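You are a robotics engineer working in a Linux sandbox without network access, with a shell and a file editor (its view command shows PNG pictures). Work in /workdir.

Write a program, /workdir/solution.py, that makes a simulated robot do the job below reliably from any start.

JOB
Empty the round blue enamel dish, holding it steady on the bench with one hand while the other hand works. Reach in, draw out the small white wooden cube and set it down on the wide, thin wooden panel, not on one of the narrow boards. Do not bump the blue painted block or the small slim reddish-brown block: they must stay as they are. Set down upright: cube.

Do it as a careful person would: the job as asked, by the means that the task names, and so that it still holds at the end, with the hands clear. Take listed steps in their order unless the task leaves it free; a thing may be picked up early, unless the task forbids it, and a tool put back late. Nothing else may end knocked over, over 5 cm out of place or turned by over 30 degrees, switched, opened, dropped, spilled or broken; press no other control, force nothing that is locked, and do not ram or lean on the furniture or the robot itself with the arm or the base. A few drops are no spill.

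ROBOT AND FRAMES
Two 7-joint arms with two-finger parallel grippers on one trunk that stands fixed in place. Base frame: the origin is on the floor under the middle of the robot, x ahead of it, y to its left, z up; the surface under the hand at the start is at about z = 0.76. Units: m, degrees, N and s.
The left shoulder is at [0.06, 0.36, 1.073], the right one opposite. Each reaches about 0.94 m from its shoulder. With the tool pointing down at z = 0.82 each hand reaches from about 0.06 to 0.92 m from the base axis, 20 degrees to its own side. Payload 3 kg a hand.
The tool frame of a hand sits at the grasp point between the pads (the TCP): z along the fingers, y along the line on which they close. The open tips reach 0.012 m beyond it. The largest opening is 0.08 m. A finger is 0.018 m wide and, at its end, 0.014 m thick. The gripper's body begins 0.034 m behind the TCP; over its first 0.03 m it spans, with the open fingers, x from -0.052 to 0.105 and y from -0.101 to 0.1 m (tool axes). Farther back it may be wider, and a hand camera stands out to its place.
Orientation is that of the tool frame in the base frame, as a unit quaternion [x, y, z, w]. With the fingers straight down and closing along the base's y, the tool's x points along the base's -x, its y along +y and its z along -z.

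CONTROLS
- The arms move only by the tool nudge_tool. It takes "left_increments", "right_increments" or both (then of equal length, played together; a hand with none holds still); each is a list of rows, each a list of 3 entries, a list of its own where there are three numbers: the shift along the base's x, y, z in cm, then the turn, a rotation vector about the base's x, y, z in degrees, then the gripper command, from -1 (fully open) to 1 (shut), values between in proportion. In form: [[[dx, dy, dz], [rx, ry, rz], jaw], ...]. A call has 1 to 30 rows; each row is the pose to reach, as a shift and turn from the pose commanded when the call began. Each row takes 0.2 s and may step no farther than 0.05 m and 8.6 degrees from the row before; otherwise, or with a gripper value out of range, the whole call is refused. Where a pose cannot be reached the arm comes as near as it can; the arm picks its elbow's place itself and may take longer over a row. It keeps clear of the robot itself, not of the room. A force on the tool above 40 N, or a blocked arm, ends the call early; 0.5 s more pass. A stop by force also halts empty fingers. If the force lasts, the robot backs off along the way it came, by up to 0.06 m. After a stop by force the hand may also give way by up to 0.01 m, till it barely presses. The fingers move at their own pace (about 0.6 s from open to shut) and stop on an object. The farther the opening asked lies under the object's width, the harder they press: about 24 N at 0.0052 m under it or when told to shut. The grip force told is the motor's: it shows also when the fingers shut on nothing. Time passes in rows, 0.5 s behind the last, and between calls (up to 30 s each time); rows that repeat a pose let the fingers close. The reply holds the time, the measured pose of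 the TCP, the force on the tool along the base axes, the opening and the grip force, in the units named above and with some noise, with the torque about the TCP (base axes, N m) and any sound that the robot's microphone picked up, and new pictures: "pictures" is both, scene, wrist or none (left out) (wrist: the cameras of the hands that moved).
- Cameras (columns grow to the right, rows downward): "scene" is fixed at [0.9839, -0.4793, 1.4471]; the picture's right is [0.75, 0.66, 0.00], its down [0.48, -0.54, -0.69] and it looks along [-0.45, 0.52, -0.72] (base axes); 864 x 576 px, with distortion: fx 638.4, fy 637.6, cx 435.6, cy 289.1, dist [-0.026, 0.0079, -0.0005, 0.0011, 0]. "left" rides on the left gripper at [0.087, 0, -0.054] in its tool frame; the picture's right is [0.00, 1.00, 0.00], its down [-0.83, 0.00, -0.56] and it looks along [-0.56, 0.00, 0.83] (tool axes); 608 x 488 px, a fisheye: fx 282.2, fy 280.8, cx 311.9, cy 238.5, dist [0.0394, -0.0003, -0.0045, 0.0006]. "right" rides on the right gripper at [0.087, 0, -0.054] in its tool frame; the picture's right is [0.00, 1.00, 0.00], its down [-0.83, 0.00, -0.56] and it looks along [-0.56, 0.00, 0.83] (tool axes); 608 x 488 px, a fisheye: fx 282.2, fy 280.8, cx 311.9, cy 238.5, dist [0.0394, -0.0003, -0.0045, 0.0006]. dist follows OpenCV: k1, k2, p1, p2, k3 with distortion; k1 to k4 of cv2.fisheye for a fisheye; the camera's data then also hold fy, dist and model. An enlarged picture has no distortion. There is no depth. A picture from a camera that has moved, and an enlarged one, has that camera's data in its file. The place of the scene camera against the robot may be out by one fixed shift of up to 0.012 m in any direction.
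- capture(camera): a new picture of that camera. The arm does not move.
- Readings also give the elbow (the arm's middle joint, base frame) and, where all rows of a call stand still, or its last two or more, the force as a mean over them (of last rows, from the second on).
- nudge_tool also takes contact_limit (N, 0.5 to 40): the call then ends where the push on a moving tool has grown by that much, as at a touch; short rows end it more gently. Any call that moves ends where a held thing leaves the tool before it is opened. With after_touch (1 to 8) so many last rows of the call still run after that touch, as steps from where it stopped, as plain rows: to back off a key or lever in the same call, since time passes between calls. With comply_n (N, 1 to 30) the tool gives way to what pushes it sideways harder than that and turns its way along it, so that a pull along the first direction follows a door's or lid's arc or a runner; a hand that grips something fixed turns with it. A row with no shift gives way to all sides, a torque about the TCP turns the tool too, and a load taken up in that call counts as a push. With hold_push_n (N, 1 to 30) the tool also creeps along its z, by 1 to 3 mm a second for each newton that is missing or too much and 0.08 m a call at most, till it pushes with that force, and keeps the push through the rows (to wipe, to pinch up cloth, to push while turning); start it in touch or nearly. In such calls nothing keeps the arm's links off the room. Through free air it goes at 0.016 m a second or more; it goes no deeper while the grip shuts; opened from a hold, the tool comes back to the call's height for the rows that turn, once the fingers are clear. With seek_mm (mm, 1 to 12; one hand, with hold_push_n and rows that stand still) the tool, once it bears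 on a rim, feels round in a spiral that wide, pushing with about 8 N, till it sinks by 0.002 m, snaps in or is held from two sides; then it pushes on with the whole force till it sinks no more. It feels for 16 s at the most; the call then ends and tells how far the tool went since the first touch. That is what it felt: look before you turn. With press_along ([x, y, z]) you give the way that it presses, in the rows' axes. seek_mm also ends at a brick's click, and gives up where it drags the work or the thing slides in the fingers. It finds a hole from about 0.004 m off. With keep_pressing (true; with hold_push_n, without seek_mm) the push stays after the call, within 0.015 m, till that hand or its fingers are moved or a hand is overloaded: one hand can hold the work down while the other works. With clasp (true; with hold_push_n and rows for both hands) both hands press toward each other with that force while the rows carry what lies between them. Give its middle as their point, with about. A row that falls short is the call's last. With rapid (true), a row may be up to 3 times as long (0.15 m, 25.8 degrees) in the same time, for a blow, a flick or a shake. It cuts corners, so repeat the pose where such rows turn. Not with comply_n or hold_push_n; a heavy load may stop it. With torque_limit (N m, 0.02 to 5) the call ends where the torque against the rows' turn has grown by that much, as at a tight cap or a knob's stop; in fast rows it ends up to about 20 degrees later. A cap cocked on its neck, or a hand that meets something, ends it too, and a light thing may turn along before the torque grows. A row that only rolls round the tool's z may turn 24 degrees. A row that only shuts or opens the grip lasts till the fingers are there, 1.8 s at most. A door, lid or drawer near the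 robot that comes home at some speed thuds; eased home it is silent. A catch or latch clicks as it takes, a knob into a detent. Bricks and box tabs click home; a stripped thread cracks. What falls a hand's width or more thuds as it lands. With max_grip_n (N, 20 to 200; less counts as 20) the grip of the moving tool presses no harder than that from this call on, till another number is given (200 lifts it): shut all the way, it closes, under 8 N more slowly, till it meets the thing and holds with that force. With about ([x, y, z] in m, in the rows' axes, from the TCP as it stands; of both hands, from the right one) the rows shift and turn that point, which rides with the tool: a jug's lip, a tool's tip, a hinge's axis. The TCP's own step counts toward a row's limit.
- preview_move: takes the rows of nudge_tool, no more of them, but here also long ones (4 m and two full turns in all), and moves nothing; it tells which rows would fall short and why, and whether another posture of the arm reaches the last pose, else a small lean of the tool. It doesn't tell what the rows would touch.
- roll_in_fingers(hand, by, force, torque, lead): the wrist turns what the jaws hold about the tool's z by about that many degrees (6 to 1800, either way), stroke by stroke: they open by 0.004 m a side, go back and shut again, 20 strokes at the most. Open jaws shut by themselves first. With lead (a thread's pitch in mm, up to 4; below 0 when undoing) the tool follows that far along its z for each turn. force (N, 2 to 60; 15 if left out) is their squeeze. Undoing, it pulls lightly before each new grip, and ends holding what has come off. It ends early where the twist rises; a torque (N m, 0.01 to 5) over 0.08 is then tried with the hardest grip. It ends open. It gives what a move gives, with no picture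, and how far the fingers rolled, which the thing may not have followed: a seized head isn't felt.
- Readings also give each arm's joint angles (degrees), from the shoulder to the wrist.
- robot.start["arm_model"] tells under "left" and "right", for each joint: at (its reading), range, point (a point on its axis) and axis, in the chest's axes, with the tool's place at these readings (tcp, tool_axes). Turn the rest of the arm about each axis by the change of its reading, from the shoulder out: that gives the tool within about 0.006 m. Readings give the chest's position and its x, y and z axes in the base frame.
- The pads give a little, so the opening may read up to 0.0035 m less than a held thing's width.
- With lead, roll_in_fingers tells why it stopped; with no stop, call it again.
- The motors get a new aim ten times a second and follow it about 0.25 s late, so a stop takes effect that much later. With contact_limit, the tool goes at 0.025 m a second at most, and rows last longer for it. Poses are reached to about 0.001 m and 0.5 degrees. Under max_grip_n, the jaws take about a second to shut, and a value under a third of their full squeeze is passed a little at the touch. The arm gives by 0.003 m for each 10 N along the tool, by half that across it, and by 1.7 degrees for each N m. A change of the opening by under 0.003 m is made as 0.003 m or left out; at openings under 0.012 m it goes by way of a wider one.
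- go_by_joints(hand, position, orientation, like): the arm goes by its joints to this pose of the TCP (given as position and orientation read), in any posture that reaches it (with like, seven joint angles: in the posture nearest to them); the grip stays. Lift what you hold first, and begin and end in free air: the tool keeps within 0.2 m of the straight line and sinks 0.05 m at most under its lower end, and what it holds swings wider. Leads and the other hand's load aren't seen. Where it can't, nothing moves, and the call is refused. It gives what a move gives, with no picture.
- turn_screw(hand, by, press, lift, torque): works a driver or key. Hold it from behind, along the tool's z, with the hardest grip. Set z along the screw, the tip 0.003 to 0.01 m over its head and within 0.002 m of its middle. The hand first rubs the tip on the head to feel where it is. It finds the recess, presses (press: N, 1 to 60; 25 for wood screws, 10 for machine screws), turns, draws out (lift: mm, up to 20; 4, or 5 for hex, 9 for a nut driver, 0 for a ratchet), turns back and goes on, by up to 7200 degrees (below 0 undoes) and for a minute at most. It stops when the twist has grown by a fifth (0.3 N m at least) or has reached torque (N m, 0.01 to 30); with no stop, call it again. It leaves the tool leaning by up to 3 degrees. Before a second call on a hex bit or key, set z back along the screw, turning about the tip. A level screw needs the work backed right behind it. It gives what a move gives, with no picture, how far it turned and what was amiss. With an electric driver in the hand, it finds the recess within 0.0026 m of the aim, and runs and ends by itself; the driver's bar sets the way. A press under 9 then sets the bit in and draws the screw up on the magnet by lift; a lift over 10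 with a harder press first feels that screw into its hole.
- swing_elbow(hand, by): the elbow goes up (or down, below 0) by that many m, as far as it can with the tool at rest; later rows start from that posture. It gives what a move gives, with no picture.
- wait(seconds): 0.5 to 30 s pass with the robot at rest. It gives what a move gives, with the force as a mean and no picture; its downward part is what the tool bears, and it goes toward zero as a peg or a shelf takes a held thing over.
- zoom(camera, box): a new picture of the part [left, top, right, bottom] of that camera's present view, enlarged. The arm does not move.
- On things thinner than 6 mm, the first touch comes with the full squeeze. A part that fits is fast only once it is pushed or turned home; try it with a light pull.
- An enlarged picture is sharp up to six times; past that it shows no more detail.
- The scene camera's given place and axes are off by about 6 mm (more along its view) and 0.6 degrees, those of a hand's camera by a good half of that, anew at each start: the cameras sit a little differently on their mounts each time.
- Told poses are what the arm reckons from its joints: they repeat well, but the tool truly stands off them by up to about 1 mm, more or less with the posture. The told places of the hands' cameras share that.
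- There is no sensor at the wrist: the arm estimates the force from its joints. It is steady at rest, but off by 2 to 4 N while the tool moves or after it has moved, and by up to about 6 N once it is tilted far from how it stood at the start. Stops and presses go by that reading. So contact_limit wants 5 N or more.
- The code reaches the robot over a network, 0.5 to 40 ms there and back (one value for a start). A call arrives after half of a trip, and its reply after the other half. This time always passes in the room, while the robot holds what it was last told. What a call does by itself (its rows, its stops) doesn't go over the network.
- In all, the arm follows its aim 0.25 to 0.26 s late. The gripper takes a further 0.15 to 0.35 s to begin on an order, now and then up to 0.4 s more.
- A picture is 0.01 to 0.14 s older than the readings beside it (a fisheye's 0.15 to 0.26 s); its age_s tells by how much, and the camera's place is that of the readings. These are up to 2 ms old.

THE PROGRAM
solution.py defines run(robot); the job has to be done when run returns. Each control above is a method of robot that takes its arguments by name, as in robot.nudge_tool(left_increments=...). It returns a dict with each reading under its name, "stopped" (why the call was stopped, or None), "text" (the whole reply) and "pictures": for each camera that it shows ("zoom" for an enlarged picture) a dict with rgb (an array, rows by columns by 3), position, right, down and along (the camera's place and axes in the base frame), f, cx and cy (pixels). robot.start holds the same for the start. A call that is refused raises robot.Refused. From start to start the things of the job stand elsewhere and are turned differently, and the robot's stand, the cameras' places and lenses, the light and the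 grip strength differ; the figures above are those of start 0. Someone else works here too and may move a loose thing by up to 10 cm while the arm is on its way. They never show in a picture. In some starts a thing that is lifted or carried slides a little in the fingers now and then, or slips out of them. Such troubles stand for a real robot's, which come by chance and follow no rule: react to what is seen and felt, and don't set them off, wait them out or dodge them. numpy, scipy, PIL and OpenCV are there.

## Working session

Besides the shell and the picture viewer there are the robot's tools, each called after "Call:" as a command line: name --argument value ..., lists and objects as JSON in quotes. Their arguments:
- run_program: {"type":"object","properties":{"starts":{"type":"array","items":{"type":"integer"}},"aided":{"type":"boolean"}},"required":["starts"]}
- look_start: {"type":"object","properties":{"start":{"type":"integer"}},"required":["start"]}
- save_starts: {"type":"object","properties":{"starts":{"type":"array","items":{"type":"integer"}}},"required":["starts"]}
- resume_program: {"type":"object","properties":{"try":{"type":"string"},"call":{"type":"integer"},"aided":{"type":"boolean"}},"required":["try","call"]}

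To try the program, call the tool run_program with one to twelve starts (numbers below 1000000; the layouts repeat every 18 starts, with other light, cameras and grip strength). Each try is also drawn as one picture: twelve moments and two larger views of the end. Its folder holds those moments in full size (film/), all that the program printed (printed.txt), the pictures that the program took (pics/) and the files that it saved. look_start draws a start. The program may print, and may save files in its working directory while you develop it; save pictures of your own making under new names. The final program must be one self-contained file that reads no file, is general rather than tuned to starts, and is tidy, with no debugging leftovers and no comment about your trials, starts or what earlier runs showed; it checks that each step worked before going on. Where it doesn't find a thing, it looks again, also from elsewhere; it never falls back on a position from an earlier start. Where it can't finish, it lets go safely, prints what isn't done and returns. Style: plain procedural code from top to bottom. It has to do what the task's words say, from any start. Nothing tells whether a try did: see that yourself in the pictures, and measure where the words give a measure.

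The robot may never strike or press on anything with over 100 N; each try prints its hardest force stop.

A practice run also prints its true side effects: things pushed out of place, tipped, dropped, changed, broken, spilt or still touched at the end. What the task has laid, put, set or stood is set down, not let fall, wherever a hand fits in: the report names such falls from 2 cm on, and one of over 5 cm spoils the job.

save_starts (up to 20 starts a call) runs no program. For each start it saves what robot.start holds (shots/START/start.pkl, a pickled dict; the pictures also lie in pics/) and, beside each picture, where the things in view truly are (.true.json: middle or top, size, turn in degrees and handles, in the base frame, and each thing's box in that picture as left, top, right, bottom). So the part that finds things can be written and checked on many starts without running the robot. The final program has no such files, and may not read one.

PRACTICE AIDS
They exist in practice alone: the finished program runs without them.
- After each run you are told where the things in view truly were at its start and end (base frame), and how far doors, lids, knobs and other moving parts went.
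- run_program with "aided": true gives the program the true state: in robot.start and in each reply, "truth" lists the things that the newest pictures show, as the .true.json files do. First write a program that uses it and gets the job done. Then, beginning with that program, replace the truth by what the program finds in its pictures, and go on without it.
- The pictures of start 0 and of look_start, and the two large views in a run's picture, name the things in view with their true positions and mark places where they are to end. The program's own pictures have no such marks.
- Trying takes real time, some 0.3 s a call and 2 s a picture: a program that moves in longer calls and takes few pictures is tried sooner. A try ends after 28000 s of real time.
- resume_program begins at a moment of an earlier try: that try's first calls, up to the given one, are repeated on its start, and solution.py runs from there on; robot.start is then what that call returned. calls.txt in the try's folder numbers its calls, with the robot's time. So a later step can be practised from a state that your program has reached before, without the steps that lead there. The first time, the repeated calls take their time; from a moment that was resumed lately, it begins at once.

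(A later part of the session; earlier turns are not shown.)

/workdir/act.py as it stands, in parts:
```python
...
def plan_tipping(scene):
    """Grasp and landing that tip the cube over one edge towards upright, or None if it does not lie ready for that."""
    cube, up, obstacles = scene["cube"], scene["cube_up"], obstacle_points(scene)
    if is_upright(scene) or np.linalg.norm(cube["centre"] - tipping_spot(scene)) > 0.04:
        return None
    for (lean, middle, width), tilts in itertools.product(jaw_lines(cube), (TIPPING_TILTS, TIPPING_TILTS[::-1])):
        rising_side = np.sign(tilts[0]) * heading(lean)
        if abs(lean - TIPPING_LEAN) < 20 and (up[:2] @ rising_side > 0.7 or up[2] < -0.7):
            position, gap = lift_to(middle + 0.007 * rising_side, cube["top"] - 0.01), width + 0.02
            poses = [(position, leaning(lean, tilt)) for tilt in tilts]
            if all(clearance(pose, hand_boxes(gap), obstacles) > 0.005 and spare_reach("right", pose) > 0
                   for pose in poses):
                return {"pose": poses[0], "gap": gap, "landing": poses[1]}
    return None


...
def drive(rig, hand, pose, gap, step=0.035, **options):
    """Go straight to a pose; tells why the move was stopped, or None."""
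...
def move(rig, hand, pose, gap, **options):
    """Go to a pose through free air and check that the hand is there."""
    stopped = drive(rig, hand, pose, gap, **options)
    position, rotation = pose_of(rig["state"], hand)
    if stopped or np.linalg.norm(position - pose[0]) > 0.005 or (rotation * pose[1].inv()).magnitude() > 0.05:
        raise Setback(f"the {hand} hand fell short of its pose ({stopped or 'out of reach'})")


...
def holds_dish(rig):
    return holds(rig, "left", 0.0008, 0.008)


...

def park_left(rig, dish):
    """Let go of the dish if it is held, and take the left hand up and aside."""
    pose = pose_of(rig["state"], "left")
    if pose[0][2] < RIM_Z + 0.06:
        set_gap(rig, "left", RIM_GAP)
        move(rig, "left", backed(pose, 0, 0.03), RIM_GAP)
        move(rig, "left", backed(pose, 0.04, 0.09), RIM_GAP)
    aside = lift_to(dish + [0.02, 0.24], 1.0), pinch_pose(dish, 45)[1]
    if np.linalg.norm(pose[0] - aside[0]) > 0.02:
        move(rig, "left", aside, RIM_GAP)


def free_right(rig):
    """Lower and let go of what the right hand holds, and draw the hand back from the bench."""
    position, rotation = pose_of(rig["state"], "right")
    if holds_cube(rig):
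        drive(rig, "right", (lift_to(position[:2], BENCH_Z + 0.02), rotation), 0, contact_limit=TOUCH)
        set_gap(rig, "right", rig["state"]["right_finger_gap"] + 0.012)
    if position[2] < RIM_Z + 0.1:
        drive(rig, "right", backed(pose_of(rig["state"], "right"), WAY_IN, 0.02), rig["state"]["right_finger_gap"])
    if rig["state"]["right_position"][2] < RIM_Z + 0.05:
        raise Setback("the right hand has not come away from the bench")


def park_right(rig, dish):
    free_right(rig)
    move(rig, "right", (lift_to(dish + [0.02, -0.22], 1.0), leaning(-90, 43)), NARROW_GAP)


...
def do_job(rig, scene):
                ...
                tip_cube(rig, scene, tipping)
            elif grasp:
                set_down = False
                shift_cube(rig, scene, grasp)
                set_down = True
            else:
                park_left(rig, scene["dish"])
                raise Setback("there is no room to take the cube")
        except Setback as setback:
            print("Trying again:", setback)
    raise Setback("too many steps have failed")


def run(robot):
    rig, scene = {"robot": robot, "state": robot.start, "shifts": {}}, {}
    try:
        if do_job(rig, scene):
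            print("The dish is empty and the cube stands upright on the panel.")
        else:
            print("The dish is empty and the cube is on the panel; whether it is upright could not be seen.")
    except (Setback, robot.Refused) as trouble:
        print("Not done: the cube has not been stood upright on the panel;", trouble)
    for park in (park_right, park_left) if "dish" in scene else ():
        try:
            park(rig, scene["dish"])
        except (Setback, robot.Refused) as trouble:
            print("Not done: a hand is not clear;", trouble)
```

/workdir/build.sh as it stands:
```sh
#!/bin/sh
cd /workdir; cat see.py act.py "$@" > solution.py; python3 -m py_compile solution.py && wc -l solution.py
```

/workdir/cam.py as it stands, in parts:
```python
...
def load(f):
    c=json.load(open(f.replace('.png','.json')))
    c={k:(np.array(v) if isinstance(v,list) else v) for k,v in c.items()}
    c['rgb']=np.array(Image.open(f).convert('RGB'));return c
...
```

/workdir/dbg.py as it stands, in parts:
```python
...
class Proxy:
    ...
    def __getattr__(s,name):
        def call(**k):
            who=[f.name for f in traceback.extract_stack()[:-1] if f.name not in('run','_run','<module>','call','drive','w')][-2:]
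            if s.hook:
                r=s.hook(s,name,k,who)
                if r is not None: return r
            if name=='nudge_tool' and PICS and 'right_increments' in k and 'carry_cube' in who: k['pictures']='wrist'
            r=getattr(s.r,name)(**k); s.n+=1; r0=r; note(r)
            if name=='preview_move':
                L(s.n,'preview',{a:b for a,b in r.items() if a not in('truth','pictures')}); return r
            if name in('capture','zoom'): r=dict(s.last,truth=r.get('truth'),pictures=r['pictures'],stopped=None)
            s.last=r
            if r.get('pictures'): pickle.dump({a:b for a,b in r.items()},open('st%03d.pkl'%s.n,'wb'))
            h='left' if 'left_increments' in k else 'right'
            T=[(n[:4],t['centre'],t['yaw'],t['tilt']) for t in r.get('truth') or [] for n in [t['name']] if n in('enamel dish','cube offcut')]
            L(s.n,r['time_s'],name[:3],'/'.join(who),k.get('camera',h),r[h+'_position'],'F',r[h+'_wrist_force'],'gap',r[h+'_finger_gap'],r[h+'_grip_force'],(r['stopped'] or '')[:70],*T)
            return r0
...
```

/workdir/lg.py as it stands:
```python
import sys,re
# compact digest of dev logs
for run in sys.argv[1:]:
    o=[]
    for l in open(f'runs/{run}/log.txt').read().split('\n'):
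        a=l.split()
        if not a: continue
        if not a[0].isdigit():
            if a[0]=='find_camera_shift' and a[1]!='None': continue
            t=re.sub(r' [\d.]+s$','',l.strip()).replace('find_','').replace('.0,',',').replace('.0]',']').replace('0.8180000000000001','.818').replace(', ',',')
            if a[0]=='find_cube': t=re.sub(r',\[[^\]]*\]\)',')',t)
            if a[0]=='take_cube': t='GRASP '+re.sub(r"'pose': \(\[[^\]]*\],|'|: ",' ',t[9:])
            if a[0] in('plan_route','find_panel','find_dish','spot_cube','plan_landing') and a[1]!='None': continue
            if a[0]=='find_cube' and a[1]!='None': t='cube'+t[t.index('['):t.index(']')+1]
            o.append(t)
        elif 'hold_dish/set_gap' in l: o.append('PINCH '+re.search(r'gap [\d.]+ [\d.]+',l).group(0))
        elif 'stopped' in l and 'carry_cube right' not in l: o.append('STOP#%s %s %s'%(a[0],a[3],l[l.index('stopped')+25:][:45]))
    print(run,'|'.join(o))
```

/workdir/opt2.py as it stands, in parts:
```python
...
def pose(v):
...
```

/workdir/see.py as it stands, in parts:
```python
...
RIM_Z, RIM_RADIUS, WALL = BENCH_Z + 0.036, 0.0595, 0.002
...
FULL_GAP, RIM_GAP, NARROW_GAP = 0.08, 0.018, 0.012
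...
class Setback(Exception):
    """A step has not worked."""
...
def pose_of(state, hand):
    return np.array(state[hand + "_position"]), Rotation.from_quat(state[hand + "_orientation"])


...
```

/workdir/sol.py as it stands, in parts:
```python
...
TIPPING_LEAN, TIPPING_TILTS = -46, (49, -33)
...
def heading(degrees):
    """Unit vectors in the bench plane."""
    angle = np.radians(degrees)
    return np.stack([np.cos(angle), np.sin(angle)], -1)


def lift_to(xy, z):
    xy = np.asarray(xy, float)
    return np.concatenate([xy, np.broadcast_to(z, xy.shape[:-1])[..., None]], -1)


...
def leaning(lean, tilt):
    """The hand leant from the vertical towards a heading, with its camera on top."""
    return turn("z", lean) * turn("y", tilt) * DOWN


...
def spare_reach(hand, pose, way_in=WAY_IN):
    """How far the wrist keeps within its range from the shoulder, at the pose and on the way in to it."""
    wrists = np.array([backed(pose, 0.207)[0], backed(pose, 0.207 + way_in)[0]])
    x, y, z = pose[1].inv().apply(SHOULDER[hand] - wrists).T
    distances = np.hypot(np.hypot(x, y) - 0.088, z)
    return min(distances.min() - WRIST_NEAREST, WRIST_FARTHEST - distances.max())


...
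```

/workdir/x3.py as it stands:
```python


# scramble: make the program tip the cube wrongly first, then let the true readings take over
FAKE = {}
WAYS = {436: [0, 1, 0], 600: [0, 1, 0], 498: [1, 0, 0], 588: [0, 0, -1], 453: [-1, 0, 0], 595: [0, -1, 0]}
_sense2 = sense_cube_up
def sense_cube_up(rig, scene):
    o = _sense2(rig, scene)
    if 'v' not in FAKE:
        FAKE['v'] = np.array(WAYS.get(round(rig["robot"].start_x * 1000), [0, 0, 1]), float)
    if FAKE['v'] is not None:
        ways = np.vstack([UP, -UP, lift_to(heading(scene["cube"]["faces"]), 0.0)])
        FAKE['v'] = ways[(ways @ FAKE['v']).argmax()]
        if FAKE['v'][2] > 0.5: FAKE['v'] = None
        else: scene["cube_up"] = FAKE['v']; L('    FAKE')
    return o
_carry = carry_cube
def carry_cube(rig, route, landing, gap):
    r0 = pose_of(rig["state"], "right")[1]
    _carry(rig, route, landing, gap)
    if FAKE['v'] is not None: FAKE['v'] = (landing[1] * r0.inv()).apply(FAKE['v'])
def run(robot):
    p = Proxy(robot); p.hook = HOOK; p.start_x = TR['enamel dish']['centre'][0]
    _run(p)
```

```bash
cd /workdir; python3 lg.py 017_start14 017_start2 017_start12 017_start4; python3 lg.py 017_start26 | cut -c1-2500; tail -75 runs/017_start14/log.txt | head -36 | cut -c1-150
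```

```text
017_start14 cube[-1.7,-0.8]|rings ([0.2,-1,0],[-0.49,-0.08,-0.87])|UP True [0,0,1] true tilt 0 at [2,1]|FAKE|plan_pinch 37|PINCH gap 0.0025 21.4|cube[-1.5,-1]|rings ([0.1,-1,0],[-0.49,-0.07,-0.87])|UP True [0,0,1] true tilt 0 at [1,2]|FAKE|cube[-0.7,-1.7]|GRASP tilt 49 toward -88 depth 0.010 room 0.0036|cube[-2.2,-2.3]|rings None|rings None|rings ([0.8,-0.6,0],[-0.3,-0.36,-0.88])|UP True [0,0,1] true tilt 0 at [44,-166]|FAKE|GRASP tilt 33 toward 134 TIP|cube[-1.7,-2.4]|rings ([0,0,1],[-0.94,0.34,0])|UP True [0.7,-0.7,0] true tilt 90 at [30,-156]|GRASP tilt 49 toward -46 TIP|cube[-2.2,-2.6]|rings ([0.7,-0.7,0],[-0.31,-0.35,-0.88])|UP True [0,0,1] true tilt 0 at [42,-172]|cube[-4.1,-3]|GRASP tilt 49 toward -133 depth 0.010 room 0.0569
017_start2 cube[-0.5,2.2]|rings ([0.2,-1,0],[-0.49,-0.09,-0.87])|UP True [0,0,1] true tilt 0 at [0,-2]|FAKE|plan_pinch 37|PINCH gap 0.0026 22.1|cube[-0,2.4]|rings ([0.2,-1,0],[-0.49,-0.08,-0.87])|UP True [0,0,1] true tilt 0 at [0,0]|FAKE|cube[-0.9,0.1]|GRASP tilt 43 toward -87 depth 0.010 room 0.0050|cube[-0.5,0.6]|rings None|rings None|rings None|rings ([0.8,-0.6,0],[-0.32,-0.38,-0.87])|UP True [0,0,1] true tilt 0 at [47,-168]|FAKE|GRASP tilt 49 toward -47 TIP|cube[-0.5,-0.9]|rings ([0,0,1],[0.2,-0.98,0])|UP True [-0.7,0.7,0] true tilt 90 at [55,-178]|FAKE|GRASP tilt 49 toward -48 TIP|cube[0.9,0.2]|rings ([0.7,-0.8,0],[-0.35,-0.31,0.88])|UP True [-0,-0,-1] true tilt 180 at [66,-192]|GRASP tilt 49 toward -46 TIP|cube[-1.3,-0.4]|rings ([0,0,1],[-0.93,0.37,0])|UP True [0.7,-0.7,0] true tilt 90 at [79,-202]|cube[-3.3,-1.8]|GRASP tilt 49 toward -136 depth 0.010 room 0.0268|cube[1.3,1.1]|rings ([0,0,1],[-0.94,0.35,0])|UP True [0.7,-0.7,0] true tilt 90 at [52,-166]|GRASP tilt 49 toward -46 TIP|cube[-0.4,1]|rings None|rings None|rings None|rings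 ([0.7,-0.7,0],[-0.33,-0.37,-0.87])|UP True [0,0,1] true tilt 0 at [66,-180]|cube[-1.8,-1.2]|GRASP tilt 49 toward -134 depth 0.010 room 0.0364|cube[0.1,0.8]|rings None|rings ([-1,0,0],[-0.01,-0.5,-0.87])|UP True [0,0,1] true tilt 0 at [194,-10]
017_start12 cube[-1.5,1.1]|rings ([0.2,-1,0],[-0.49,-0.09,-0.87])|UP True [0,0,1] true tilt 0 at [1,-1]|FAKE|plan_pinch 37|PINCH gap 0.0026 22.0|cube[-1.8,0.2]|rings ([0.1,-1,0],[-0.5,-0.07,-0.87])|UP True [0,0,1] true tilt 0 at [2,0]|FAKE|cube[-1.9,-0.9]|GRASP tilt 49 toward -88 depth 0.005 room 0.0075|cube[0.3,1.9]|rings ([-0.6,-0.8,0],[-0.39,0.32,-0.87])|UP True [0,0,1] true tilt 0 at [50,-169]|FAKE|GRASP tilt 33 toward 139 TIP|cube[-0.2,0.3]|rings ([-0.7,-0.7,0],[-0.61,0.56,0.56])|UP True [0.7,-0.7,0] true tilt 90 at [38,-158]|GRASP tilt 49 toward -43 TIP|cube[-0.5,0.8]|rings ([-0.6,-0.8,0],[-0.39,0.32,-0.87])|UP True [0,0,1] true tilt 0 at [52,-170]|cube[-3.4,-1]|GRASP tilt 49 toward -136 depth 0.010 room 0.0520|cube[-1.7,1.5]|rings ([0.1,-1,0],[-0.47,-0.04,-0.88])|UP True [0,0,1] true tilt 0 at [195,-10]
017_start4 cube[-0.9,0.2]|rings ([0.2,-1,0],[-0.49,-0.08,-0.87])|UP True [0,0,1] true tilt 0 at [1,0]|FAKE|plan_pinch 53|PINCH gap 0.004 19.0|cube[-1.1,0.3]|rings ([0.1,-1,0],[-0.47,-0.06,-0.88])|UP True [0,0,1] true tilt 0 at [1,1]|FAKE|cube[-0.4,-2.6]|GRASP tilt 49 toward -89 depth 0.010 room 0.0031|cube[-0.5,-1]|rings None|rings None|rings None|rings ([0.8,-0.6,0],[-0.32,-0.38,-0.87])|UP True [0,0,1] true tilt 0 at [49,-166]|FAKE|GRASP tilt 49 toward -47 TIP|cube[-1,-2.5]|rings ([0,0,1],[0.18,-0.98,0])|UP True [-0.7,0.7,0] true tilt 90 at [57,-178]|GRASP tilt 33 toward 133 TIP|cube[-1.5,-0.6]|rings ([0.7,-0.7,0],[-0.33,-0.34,-0.88])|UP True [0,0,1] true tilt 0 at [49,-169]|cube[-3.2,-2.4]|GRASP tilt 49 toward -135 depth 0.010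 room 0.0583|cube[-0.2,-1.8]|rings None|rings ([-1,0.3,0],[-0.12,-0.42,-0.9])|UP True [0,0,1] true tilt 0 at [197,-6]
017_start26 cube[-1,-0.2]|rings ([0.2,-1,0],[-0.49,-0.08,-0.87])|UP True [0,0,1] true tilt 0 at [1,0]|FAKE|plan_pinch 37|PINCH gap 0.0026 22.2|cube[-1.7,0]|rings ([0.1,-1,0],[-0.49,-0.07,-0.87])|UP True [0,0,1] true tilt 0 at [2,0]|FAKE|cube[-0.2,-1]|GRASP tilt 49 toward -88 depth 0.010 room 0.0036|cube[-1.3,-2.1]|rings None|rings None|rings None|rings ([0.8,-0.6,0],[-0.32,-0.38,-0.87])|UP True [0,0,1] true tilt 0 at [47,-167]|FAKE|GRASP tilt 33 toward 134 TIP|cube[-1,-1.5]|rings None|rings ([-0.8,0.6,0],[-0.3,-0.36,-0.88])|UP True [0,0,1] true tilt 0 at [-48,-148]|FAKE|cube[-3.1,-3.1]|GRASP tilt 49 toward -128 depth 0.010 room 0.0849|cube[-1.4,-1.1]|rings ([0.7,-0.7,0],[-0.29,-0.29,-0.91])|UP True [0,0,1] true tilt 0 at [49,-166]|FAKE|cube[-3.5,-3]|GRASP tilt 49 toward -135 depth 0.010 room 0.0535|cube[-1.4,-1.4]|rings ([0.7,-0.7,0],[-0.33,-0.33,-0.88])|UP True [0,0,1] true tilt 0 at [51,-166]|FAKE|cube[-3.5,-2.9]|GRASP tilt 49 toward -136 depth 0.010 room 0.0518|cube[-1.3,-1.8]|rings ([0.7,-0.7,0],[-0.35,-0.36,-0.87])|UP True [0,0,1] true tilt 0 at [52,-166]|FAKE|cube[-3.8,-3]|GRASP tilt 49 toward -136 depth 0.010 room 0.0514|cube[-0.8,-2]|rings ([0.7,-0.7,0],[-0.37,-0.38,-0.85])|UP True [0,0,1] true tilt 0 at [51,-166]|FAKE|cube[-3.7,-3.5]|GRASP tilt 49 toward -136 depth 0.010 room 0.0523|cube[-1.3,-2.4]|rings ([0.7,-0.7,0],[-0.35,-0.36,-0.87])|UP True [0,0,1] true tilt 0 at [51,-165]|FAKE|cube[-3.5,-3.3]|GRASP tilt 49 toward -135 depth 0.010 room 0.0499|cube[-1.6,-2.2]|rings ([0.7,-0.7,0],[-0.31,-0.31,-0.9])|UP True [0,0,1] true tilt 0 at [50,-167]|FAKE|cube[-4.2,-3.7]|GRASP tilt 49 toward -136 depth 0.010 room 0.0536|cube[-1.3,-2.1]|rings ([0.7,-0.7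,0],[-0.36,-0.35,-0.87])|UP True [0,0,1] true tilt 0 at [51,-167]|FAKE|cube[-3.6,-3.1]|GRASP tilt 49 toward -136 depth 0.010 room 0.0522|cube[-0.3,-2.4]|rings ([0.7,-0.7,0],[-0.33,-0.33,-0.88])|UP True [0,0,1] true tilt 0 at [50,-166]|FAKE|cube[-3.2,-3.7]|GRASP tilt 49 toward -136 depth 0.010 room 0.0527|cube[-1,-1.8]|rings ([0.7,-0.7,0],[-0.33,-0.33,-0.88])|UP True [0,0,1] true tilt 0 at [51,-166]|FAKE|cube[-3.6,-3.1]|GRASP tilt 49 toward -136 depth 0.010 room 0.0501|cube[-1.1,-2.5]|rings ([0.7,-0.7,0],[-0.35,-0.36,-0.87])|UP True [0,0,1] true tilt 0 at [50,-166]|FAKE|cube[-3,-3.4]|GRASP tilt 49 toward -136 depth 0.010 room 0.0503|cube[-1.1,-1.6]|rings ([0.7,-0.7,0],[-0.33,-0.33,-0.88])|UP True [0,0,1] true tilt 0 at [50,-166]|FAKE|cube[-3.7,-2.9]|GRASP tilt 49 toward -136 depth 0.010 room 0.0529|cube[-0.8
63 79.5 cap measure_cube/look right [0.458, -0.1821, 0.9306] F [1.5, -0.2, 0.2] gap 0.0122 0.1  ('enam', [0.434, 0.021, 0.778], -92.0, 0) ('cube', [0.
    find_cube ([-1.7, -2.4], 0.8, [44.0, 133.5, 224.5, 314.0]) 0.0s
64 81.3 nud sense_cube_up/move right [0.4304, -0.3266, 0.8789] F [1.8, -0.3, -0.7] gap 0.0122 0.0  ('enam', [0.434, 0.021, 0.778], -91.0, 0) ('cube', 
65 81.3 cap look_closer/look right [0.4304, -0.3266, 0.8789] F [1.8, -0.3, -0.7] gap 0.0122 0.0  ('enam', [0.434, 0.021, 0.778], -91.0, 0) ('cube', [0
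66 81.3 zoo sense_cube_up/look_closer right [0.4304, -0.3266, 0.8789] F [1.8, -0.3, -0.7] gap 0.0122 0.0  ('enam', [0.434, 0.021, 0.778], -92.0, 0) ('
    find_rings ([0.0, 0.0, 1.0], [-0.94, 0.34, 0.0]) 0.3s
    UP True [0.7, -0.7, 0.0] true tilt 90 at [30.0, -156.0]
67 83.8 nud tip_cube/move right [0.4884, -0.1651, 0.8964] F [2.3, -4.5, -1.7] gap 0.0605 0.1  ('enam', [0.434, 0.021, 0.778], -92.0, 0) ('cube', [0.46
    GRASP tilt 49 toward -46 TIP
68 85.1 nud grip_cube/move right [0.4897, -0.1667, 0.8165] F [2.5, -1.3, 1.3] gap 0.0605 0.0  ('enam', [0.434, 0.021, 0.778], -92.0, 0) ('cube', [0.46
69 87.4 nud grip_cube/reach_in right [0.4678, -0.1443, 0.7898] F [3.4, -3.8, -1.2] gap 0.0605 0.1  ('enam', [0.434, 0.021, 0.778], -92.0, 0) ('cube', 
70 88.9 nud grip_cube/set_gap right [0.4681, -0.1445, 0.7902] F [3.7, -2.9, -0.6] gap 0.0371 41.5  ('enam', [0.434, 0.021, 0.778], -92.0, 0) ('cube', 
71 89.8 nud carry_cube/move right [0.4681, -0.1435, 0.8114] F [2.1, -2.7, -1.0] gap 0.0371 41.7  ('enam', [0.434, 0.021, 0.778], -92.0, 0) ('cube', [0
72 93.0 nud carry_cube/move right [0.4683, -0.1447, 0.8122] F [1.5, -2.3, 0.3] gap 0.0371 41.7  ('enam', [0.434, 0.021, 0.778], -91.0, 0) ('cube', [0.
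73 94.6 nud carry_cube/carry_cube right [0.4682, -0.1456, 0.7922] F [2.3, -2.9, 3.3] gap 0.0371 42.6 stopped in row 1 (right hand): the force on the t
74 96.1 nud carry_cube/set_gap right [0.4679, -0.1445, 0.7923] F [2.3, -2.5, 1.4] gap 0.0691 0.1  ('enam', [0.434, 0.021, 0.778], -91.0, 0) ('cube', [
75 97.7 nud do_job/free_right right [0.4224, -0.098, 0.9128] F [0.7, -1.9, 1.7] gap 0.0691 0.0  ('enam', [0.434, 0.021, 0.778], -91.0, 0) ('cube', [0.
76 101.0 nud survey/move right [0.5042, -0.1601, 1.0299] F [1.7, -2.1, -0.9] gap 0.0119 0.1  ('enam', [0.434, 0.021, 0.778], -91.0, 0) ('cube', [0.477
77 101.0 cap survey/look right [0.5042, -0.1601, 1.0299] F [1.7, -2.1, -0.9] gap 0.0119 0.1  ('enam', [0.434, 0.021, 0.778], -91.0, 0) ('cube', [0.477
    find_panel ([-2.5, -6.5], 468) 0.3s
    spot_cube [-6.5, -8.5] 0.1s
78 102.9 nud survey/move right [0.4658, -0.2055, 0.9304] F [1.5, -1.2, 0.3] gap 0.0119 0.0  ('enam', [0.434, 0.021, 0.778], -91.0, 0) ('cube', [0.477,
79 102.9 cap measure_cube/look right [0.4658, -0.2055, 0.9304] F [1.5, -1.2, 0.3] gap 0.0119 0.0  ('enam', [0.434, 0.021, 0.778], -91.0, 0) ('cube', [
    find_cube ([-2.2, -2.6], 0.8, [44.5, 135.5, 218.0, 318.0]) 0.0s
80 104.7 nud sense_cube_up/move right [0.4416, -0.3426, 0.8799] F [3.9, -0.9, -0.6] gap 0.0119 0.0  ('enam', [0.434, 0.021, 0.778], -91.0, 0) ('cube',
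81 104.7 cap look_closer/look right [0.4416, -0.3426, 0.8799] F [3.9, -0.9, -0.6] gap 0.0119 0.0  ('enam', [0.434, 0.021, 0.778], -91.0, 0) ('cube', [
82 104.7 zoo sense_cube_up/look_closer right [0.4416, -0.3426, 0.8799] F [3.9, -0.9, -0.6] gap 0.0119 0.0  ('enam', [0.434, 0.021, 0.778], -91.0, 0) (
    find_rings ([0.7, -0.7, 0.0], [-0.31, -0.35, -0.88]) 0.3s
    UP True [0.0, 0.0, 1.0] true tilt 0 at [42.0, -172.0]
83 107.1 nud shift_cube/move right [0.4093, -0.2246, 0.8888] F [2.1, -0.2, -0.5] gap 0.0518 0.0  ('enam', [0.434, 0.021, 0.778], -91.0, 0) ('cube', [0
84 108.7 nud shift_cube/move right [0.4339, -0.197, 0.8353] F [1.2, 0.5, -0.6] gap 0.0518 0.1  ('enam', [0.434, 0.021, 0.778], -92.0, 0) ('cube', [0.4
85 108.7 cap measure_cube/look right [0.4339, -0.197, 0.8353] F [1.2, 0.5, -0.6] gap 0.0518 0.1  ('enam', [0.434, 0.021, 0.778], -92.0, 0) ('cube', [0
    find_cube ([-4.1, -3.0], 0.8, [45.0, 135.5, 219.0, 318.5]) 0.0s
    plan_landing ([0.6372, -0.0078, 0.808], -105.0) 0.1s
    plan_route [[0.4689, -0.1594, 0.82], [0.4837, -0.1508, 0.82], [0.6372, -0.0078, 0.82]] 0.5s
    GRASP tilt 49 toward -133 depth 0.010 room 0.0569
```

```bash
cd /workdir && tail -39 runs/017_start14/log.txt | cut -c1-210 | awk 'NR<16 || NR>34'; python3 - <<'E'
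import pickle,glob
for f in sorted(glob.glob('/workdir/runs/017_start14/st*.pkl')):
    s=pickle.load(open(f,'rb'));print(f[-9:],s['right_position'],s['right_joint angles'],s['right_elbow'])
E
```

```text
86 110.2 nud grip_cube/move right [0.4485, -0.1823, 0.8171] F [2.2, -0.5, -0.4] gap 0.0518 0.1  ('enam', [0.434, 0.021, 0.778], -92.0, 0) ('cube', [0.477, -0.152, 0.78], -51.0, 0)
87 112.5 nud grip_cube/reach_in right [0.4688, -0.1585, 0.7897] F [0.0, 0.4, -0.6] gap 0.0518 0.1  ('enam', [0.434, 0.021, 0.778], -92.0, 0) ('cube', [0.477, -0.152, 0.78], -51.0, 0)
88 114.0 nud grip_cube/set_gap right [0.4689, -0.1588, 0.7896] F [0.0, 0.3, -0.5] gap 0.0396 42.3  ('enam', [0.434, 0.021, 0.778], -92.0, 0) ('cube', [0.477, -0.152, 0.78], -51.0, 0)
89 115.1 nud carry_cube/move right [0.469, -0.1596, 0.82] F [2.6, -0.8, -1.3] gap 0.0396 42.2  ('enam', [0.434, 0.021, 0.778], -92.0, 0) ('cube', [0.477, -0.153, 0.811], -51.0, 1)
90 116.0 nud carry_cube/move right [0.4836, -0.1506, 0.8199] F [1.2, -0.6, -0.2] gap 0.0396 42.4  ('enam', [0.434, 0.021, 0.778], -92.0, 0) ('cube', [0.491, -0.144, 0.81], -51.0, 1)
91 118.6 nud carry_cube/move right [0.638, -0.0084, 0.8201] F [1.9, -3.8, -1.5] gap 0.0396 42.5  ('enam', [0.434, 0.021, 0.778], -92.0, 0) ('cube', [0.641, 0.001, 0.811], -23.0, 1)
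92 120.0 nud carry_cube/carry_cube right [0.637, -0.0079, 0.8075] F [3.5, -2.3, 1.2] gap 0.0396 41.6 stopped in row 1 (right hand): the force on the tool changed by as muc ('enam', [0.434, 0.021, 0.778], -92.0,
93 121.5 nud carry_cube/set_gap right [0.637, -0.0079, 0.8075] F [3.2, -2.2, 0.8] gap 0.0598 0.0  ('enam', [0.434, 0.021, 0.778], -92.0, 0) ('cube', [0.641, 0.002, 0.798], -23.0, 0)
94 123.0 nud do_job/free_right right [0.6135, -0.0955, 0.9054] F [3.1, -0.1, -1.6] gap 0.0598 0.0  ('enam', [0.434, 0.021, 0.778], -92.0, 0) ('cube', [0.641, 0.002, 0.798], -23.0, 0)
95 124.4 nud survey/move right [0.5888, -0.1094, 0.933] F [2.5, -0.2, -0.2] gap 0.0119 0.1  ('enam', [0.434, 0.021, 0.778], -91.0, 0) ('cube', [0.641, 0.002, 0.798], -23.0, 0)
96 125.2 nud survey/move right [0.5865, -0.111, 0.9349] F [2.0, 0.0, -1.1] gap 0.0119 0.2  ('enam', [0.434, 0.021, 0.778], -91.0, 0) ('cube', [0.641, 0.002, 0.798], -23.0, 0)
97 125.9 nud survey/move right [0.5845, -0.1115, 0.9371] F [2.6, -0.4, -1.2] gap 0.0119 0.0  ('enam', [0.434, 0.021, 0.778], -91.0, 0) ('cube', [0.641, 0.002, 0.798], -23.0, 0)
98 126.6 nud survey/move right [0.5825, -0.1127, 0.9384] F [3.2, 0.6, 0.0] gap 0.0119 0.1  ('enam', [0.434, 0.021, 0.778], -91.0, 0) ('cube', [0.641, 0.002, 0.798], -23.0, 0)
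99 127.3 nud survey/move right [0.5806, -0.1133, 0.9404] F [2.8, 0.4, -0.1] gap 0.0119 0.1  ('enam', [0.434, 0.021, 0.778], -92.0, 0) ('cube', [0.641, 0.002, 0.798], -23.0, 0)
100 128.0 nud survey/move right [0.5788, -0.1144, 0.9412] F [2.8, 0.6, -0.7] gap 0.0119 0.0  ('enam', [0.434, 0.021, 0.778], -91.0, 0) ('cube', [0.641, 0.002, 0.798], -23.0, 0)
120 142.2 nud park_right/move right [0.5445, -0.1327, 0.9678] F [3.4, -1.7, -1.9] gap 0.0119 0.0  ('enam', [0.434, 0.021, 0.778], -91.0, 0) ('cube', [0.641, 0.002, 0.798], -23.0, 0)
121 143.8 nud park_left/set_gap left [0.4015, 0.071, 0.8006] F [-2.2, -0.4, 2.0] gap 0.0176 0.0  ('enam', [0.434, 0.021, 0.778], -91.0, 0) ('cube', [0.641, 0.002, 0.798], -23.0, 0)
122 144.7 nud park_left/move left [0.4012, 0.0708, 0.8304] F [-0.2, 0.1, 0.7] gap 0.0176 0.1  ('enam', [0.434, 0.021, 0.778], -91.0, 0) ('cube', [0.641, 0.002, 0.798], -23.0, 0)
123 146.0 nud park_left/move left [0.4235, 0.0977, 0.9111] F [-1.7, 0.5, 0.3] gap 0.0176 0.0  ('enam', [0.434, 0.021, 0.778], -91.0, 0) ('cube', [0.641, 0.002, 0.798], -23.0, 0)
124 147.9 nud park_left/move left [0.4547, 0.2596, 1.0003] F [0.0, 1.1, 2.8] gap 0.0176 0.1  ('enam', [0.434, 0.021, 0.778], -91.0, 0) ('cube', [0.641, 0.002, 0.798], -23.0, 0)
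st001.pkl [0.5505, -0.1689, 1.0331] [15.2, -1.2, 6.0, 125.9, 0.1, 55.3, 21.2] [0.13, -0.332, 1.3909]
st004.pkl [0.5091, -0.1633, 1.0301] [11.0, -8.5, 1.5, 139.8, 56.2, 53.7, 65.5] [0.094, -0.3509, 1.398]
st006.pkl [0.4312, -0.0194, 0.9295] [23.9, 2.4, 14.5, 143.2, 82.8, 32.1, 55.3] [0.137, -0.3031, 1.385]
st008.pkl [0.4017, -0.1693, 0.8842] [14.1, -3.4, 5.1, 157.8, 80.3, 41.2, 38.4] [0.1199, -0.338, 1.3931]
st009.pkl [0.4017, -0.1693, 0.8842] [14.1, -3.4, 5.1, 157.8, 80.3, 41.2, 38.4] [0.1199, -0.338, 1.3931]
st013.pkl [0.4553, -0.2015, 1.0002] [7.6, -15.3, 1.3, 151.0, 57.6, 53.5, 59.0] [0.056, -0.3589, 1.4003]
st015.pkl [0.4552, -0.2016, 1.0003] [7.6, -15.3, 1.3, 151.0, 57.6, 53.5, 59.0] [0.056, -0.3589, 1.4003]
st020.pkl [0.505, -0.1577, 1.0297] [9.4, -8.9, 3.9, 140.3, 56.8, 53.3, 65.7] [0.091, -0.3489, 1.398]
st022.pkl [0.4227, -0.0267, 0.9298] [21.9, 0.9, 16.3, 145.1, 83.1, 32.7, 54.6] [0.1301, -0.307, 1.3881]
st024.pkl [0.4006, -0.1661, 0.8845] [12.7, -3.4, 7.1, 157.8, 80.5, 41.0, 39.0] [0.1191, -0.3363, 1.3931]
st025.pkl [0.4006, -0.1661, 0.8845] [12.7, -3.4, 7.1, 157.8, 80.5, 41.0, 39.0] [0.1191, -0.3363, 1.3931]
st028.pkl [0.4347, -0.0328, 0.8451] [20.9, 15.7, 15.4, 139.8, 92.2, 30.7, 37.9] [0.204, -0.282, 1.3561]
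st039.pkl [0.5045, -0.1603, 1.0296] [10.3, -8.9, 2.5, 140.4, 56.7, 53.9, 65.4] [0.091, -0.351, 1.398]
st041.pkl [0.4727, -0.1931, 0.9298] [9.9, -2.3, 1.3, 148.1, 65.5, 47.3, 48.6] [0.1279, -0.3458, 1.3919]
st043.pkl [0.4439, -0.337, 0.88] [-1.3, 2.0, -9.6, 151.1, 56.9, 53.7, 33.2] [0.1518, -0.3761, 1.3861]
st044.pkl [0.4439, -0.337, 0.88] [-1.3, 2.0, -9.6, 151.1, 56.9, 53.7, 33.2] [0.1518, -0.3761, 1.3861]
st046.pkl [0.3678, -0.3047, 0.8801] [0.6, -9.6, -7.4, 165.2, 59.9, 49.5, 32.7] [0.0879, -0.3699, 1.3981]
st047.pkl [0.3678, -0.3047, 0.8801] [0.6, -9.6, -7.4, 165.2, 59.9, 49.5, 32.7] [0.0879, -0.3699, 1.3981]
st049.pkl [0.526, -0.333, 0.8803] [-0.7, 12.2, -8.2, 136.7, 56.8, 56.2, 37.6] [0.2071, -0.3741, 1.365]
st050.pkl [0.526, -0.333, 0.8803] [-0.7, 12.2, -8.2, 136.7, 56.8, 56.2, 37.6] [0.2071, -0.3741, 1.365]
st061.pkl [0.5042, -0.1601, 1.0298] [68.3, -16.0, -53.0, 142.1, 43.2, 44.2, 74.3] [0.1071, -0.4212, 1.39]
st063.pkl [0.458, -0.1821, 0.9306] [76.0, -9.8, -62.3, 151.4, 60.5, 38.9, 52.5] [0.1271, -0.393, 1.3907]
st065.pkl [0.4304, -0.3266, 0.8789] [69.4, 1.8, -78.9, 153.3, 59.0, 54.3, 32.2] [0.1452, -0.3649, 1.3879]
st066.pkl [0.4304, -0.3266, 0.8789] [69.4, 1.8, -78.9, 153.3, 59.0, 54.3, 32.2] [0.1452, -0.3649, 1.3879]
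st077.pkl [0.5042, -0.1601, 1.0299] [129.6, 18.4, -120.4, 139.1, 68.3, 66.2, 59.4] [0.0761, -0.2681, 1.386]
st079.pkl [0.4658, -0.2055, 0.9304] [126.0, 8.0, -117.2, 149.1, 69.9, 54.1, 45.3] [0.1159, -0.312, 1.3909]
st081.pkl [0.4416, -0.3426, 0.8799] [110.0, -3.4, -122.0, 151.4, 53.4, 51.9, 34.8] [0.1471, -0.395, 1.3859]
st082.pkl [0.4416, -0.3426, 0.8799] [110.0, -3.4, -122.0, 151.4, 53.4, 51.9, 34.8] [0.1471, -0.395, 1.3859]
st085.pkl [0.4339, -0.197, 0.8353] [131.6, -17.0, -116.8, 153.8, 148.5, 25.2, -4.9] [0.2001, -0.407, 1.3638]
```

```bash
cd /workdir && grep -n "TIP" -B2 -A7 runs/017_start26/log.txt | head -14 | sed 's/(.enam[^)]*)//' | cut -c1-220; cat > t18.py <<'E'
from sol import *
for d in ((.6,.06),(.6,-.023),(.436,.02)):
  for off in ((.0425,-.17),(.055,-.165)):
    print(d,off)
    for w in (0.12,0.04):
        print(' way',w,[ (lean,[int(1e3*spare_reach('right',(lift_to(np.add(d,off)+.007*heading(lean),.79),leaning(lean,t)),w)) for t in TIPPING_TILTS]) for lean in (-62,-54,-46,-38,-30)])
E
python3 t18.py; python3 - <<'E'
import pickle,glob
for r in sorted(glob.glob('/workdir/runs/01[1-7]*')):
    w=[0,0]
    for f in sorted(glob.glob(r+'/st*.pkl')):
        s=pickle.load(open(f,'rb'))
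        for i,h in enumerate(('left','right')):
            a=s[h+'_joint angles'];w[i]=max(w[i],abs(a[0]-a[2]))
    print(r[14:],[round(x) for x in w],end='; ')
E
```

```text
88-    FAKE
89-54 61.2 nud tip_cube/move right [0.6243, -0.0905, 0.9039] F [0.8, 0.4, 0.5] gap 0.0596 0.1   ('cube', [0.645, -0.109, 0.78], -49.0, 0)
90:    GRASP tilt 33 toward 134 TIP
91-55 62.5 nud grip_cube/move right [0.6237, -0.0906, 0.823] F [-0.7, -0.2, 1.2] gap 0.0596 0.1   ('cube', [0.569, -0.093, 0.78], -45.0, 0)
92-56 64.8 nud grip_cube/reach_in right [0.6381, -0.1058, 0.7903] F [0.5, -0.2, 1.1] gap 0.0596 0.1   ('cube', [0.55, -0.09, 0.78], -46.0, 0)
93-57 66.7 nud grip_cube/set_gap right [0.6381, -0.1058, 0.7904] F [0.5, -0.1, 1.1] gap 0.0 19.9   ('cube', [0.55, -0.09, 0.78], -46.0, 0)
94-58 68.2 nud do_job/free_right right [0.5925, -0.0586, 0.9106] F [-0.5, 0.1, 1.4] gap 0.0 18.7   ('cube', [0.55, -0.09, 0.78], -46.0, 0)
95-59 71.5 nud survey/move right [0.6695, -0.1226, 1.0303] F [-1.1, 0.1, -1.3] gap 0.012 0.1   ('cube', [0.55, -0.09, 0.78], -46.0, 0)
96-60 71.5 cap survey/look right [0.6695, -0.1226, 1.0303] F [-1.1, 0.1, -1.3] gap 0.012 0.1   ('cube', [0.55, -0.09, 0.78], -46.0, 0)
97-    find_panel ([-2.5, -4.0], 500) 0.3s
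(0.6, 0.06) (0.0425, -0.17)
 way 0.12 [(-62, [83, 149]), (-54, [50, 162]), (-46, [19, 175]), (-38, [-9, 186]), (-30, [-36, 196])]
 way 0.04 [(-62, [103, 149]), (-54, [77, 162]), (-46, [52, 175]), (-38, [28, 186]), (-30, [7, 196])]
(0.6, 0.06) (0.055, -0.165)
 way 0.12 [(-62, [71, 136]), (-54, [38, 149]), (-46, [6, 162]), (-38, [-22, 173]), (-30, [-49, 183])]
 way 0.04 [(-62, [90, 136]), (-54, [64, 149]), (-46, [39, 162]), (-38, [15, 173]), (-30, [-5, 183])]
(0.6, -0.023) (0.0425, -0.17)
 way 0.12 [(-62, [79, 188]), (-54, [48, 201]), (-46, [19, 212]), (-38, [-7, 222]), (-30, [-31, 231])]
 way 0.04 [(-62, [106, 188]), (-54, [81, 201]), (-46, [57, 212]), (-38, [36, 222]), (-30, [16, 231])]
(0.6, -0.023) (0.055, -0.165)
 way 0.12 [(-62, [67, 175]), (-54, [36, 187]), (-46, [6, 199]), (-38, [-19, 209]), (-30, [-43, 218])]
 way 0.04 [(-62, [93, 175]), (-54, [68, 187]), (-46, [45, 199]), (-38, [23, 209]), (-30, [3, 218])]
(0.436, 0.02) (0.0425, -0.17)
 way 0.12 [(-62, [246, 222]), (-54, [214, 204]), (-46, [184, 180]), (-38, [156, 156]), (-30, [130, 133])]
 way 0.04 [(-62, [252, 220]), (-54, [241, 203]), (-46, [217, 186]), (-38, [195, 171]), (-30, [174, 156])]
(0.436, 0.02) (0.055, -0.165)
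 way 0.12 [(-62, [234, 234]), (-54, [202, 216]), (-46, [171, 192]), (-38, [143, 168]), (-30, [117, 145])]
 way 0.04 [(-62, [254, 232]), (-54, [229, 215]), (-46, [205, 199]), (-38, [182, 183]), (-30, [161, 169])]
011_start200 [0, 0]; 011_start201 [0, 0]; 011_start202 [0, 0]; 011_start203 [0, 0]; 011_start204 [0, 0]; 011_start205 [0, 0]; 011_start206 [0, 0]; 011_start207 [0, 0]; 011_start208 [0, 0]; 011_start209 [0, 0]; 011_start210 [0, 0]; 011_start211 [0, 0]; 012_start204 [2, 13]; 012_start205 [4, 7]; Traceback (most recent call last):
  File "<stdin>", line 7, in <module>
KeyError: 'left_joint angles'
```

```bash
cd /workdir && python3 - <<'E'
a=open('act.py').read()
def rep(o,n):
    global a
    assert a.count(o)==1,o
    a=a.replace(o,n)
rep('''> 0.005 and spare_reach("right", pose) > 0
''','''> 0.005 and spare_reach("right", pose, 0.04) > 0
''')
rep('''def park_left(rig, dish):
''','''def is_wound_up(rig, hand):
    """Whether the first and third joints of an arm have turned far against each other."""
    angles = rig["state"][hand + "_joint angles"]
    return abs(angles[0] - angles[2]) > 90


def park(rig, hand, pose, gap):
    """Go to a pose high over the bench, and unwind the shoulder there if need be."""
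    drive(rig, hand, pose, gap)
    if is_wound_up(rig, hand) and rig["state"][hand + "_position"][2] > RIM_Z + 0.13:
        robot = rig["robot"]
        rig["state"] = robot.go_by_joints(hand=hand, position=pose[0].tolist(), orientation=pose[1].as_quat().tolist(),
                                          like=robot.start[hand + "_joint angles"])
    if np.linalg.norm(pose_of(rig["state"], hand)[0] - pose[0]) > 0.01:
        raise Setback(f"the {hand} hand has not reached its place of rest")


def park_left(rig, dish):
''')
rep('''        move(rig, "left", aside, RIM_GAP)
''','''        park(rig, "left", aside, RIM_GAP)
''')
rep('''    move(rig, "right", (lift_to(dish + [0.02, -0.22], 1.0), leaning(-90, 43)), NARROW_GAP)
''','''    park(rig, "right", (lift_to(dish + [0.02, -0.22], 1.0), leaning(-90, 43)), NARROW_GAP)
''')
rep('''            free_right(rig)
            if not holds_dish(rig):
''','''            if is_wound_up(rig, "right"):
                park_right(rig, scene["dish"])
            free_right(rig)
            if not holds_dish(rig):
''')
rep('''        except Setback as setback:
''','''        except (Setback, rig["robot"].Refused) as setback:
''')
rep('''    for park in (park_right, park_left) if "dish" in scene else ():
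        try:
            park(rig, scene["dish"])
''','''    for withdraw in (park_right, park_left) if "dish" in scene else ():
        try:
            withdraw(rig, scene["dish"])
''')
open('act.py','w').write(a)
d=open('dbg.py').read()
d=d.replace("(r['stopped'] or '')[:70],*T)","(r['stopped'] or '')[:70],*T,'J',r[h+'_joint angles'][0],r[h+'_joint angles'][2])").replace("h='left' if 'left_increments' in k else 'right'","h='left' if 'left_increments' in k else k.get('hand','right')")
open('dbg.py','w').write(d)
E
./build.sh dbg.py x3.py
```

```text
923 solution.py
```

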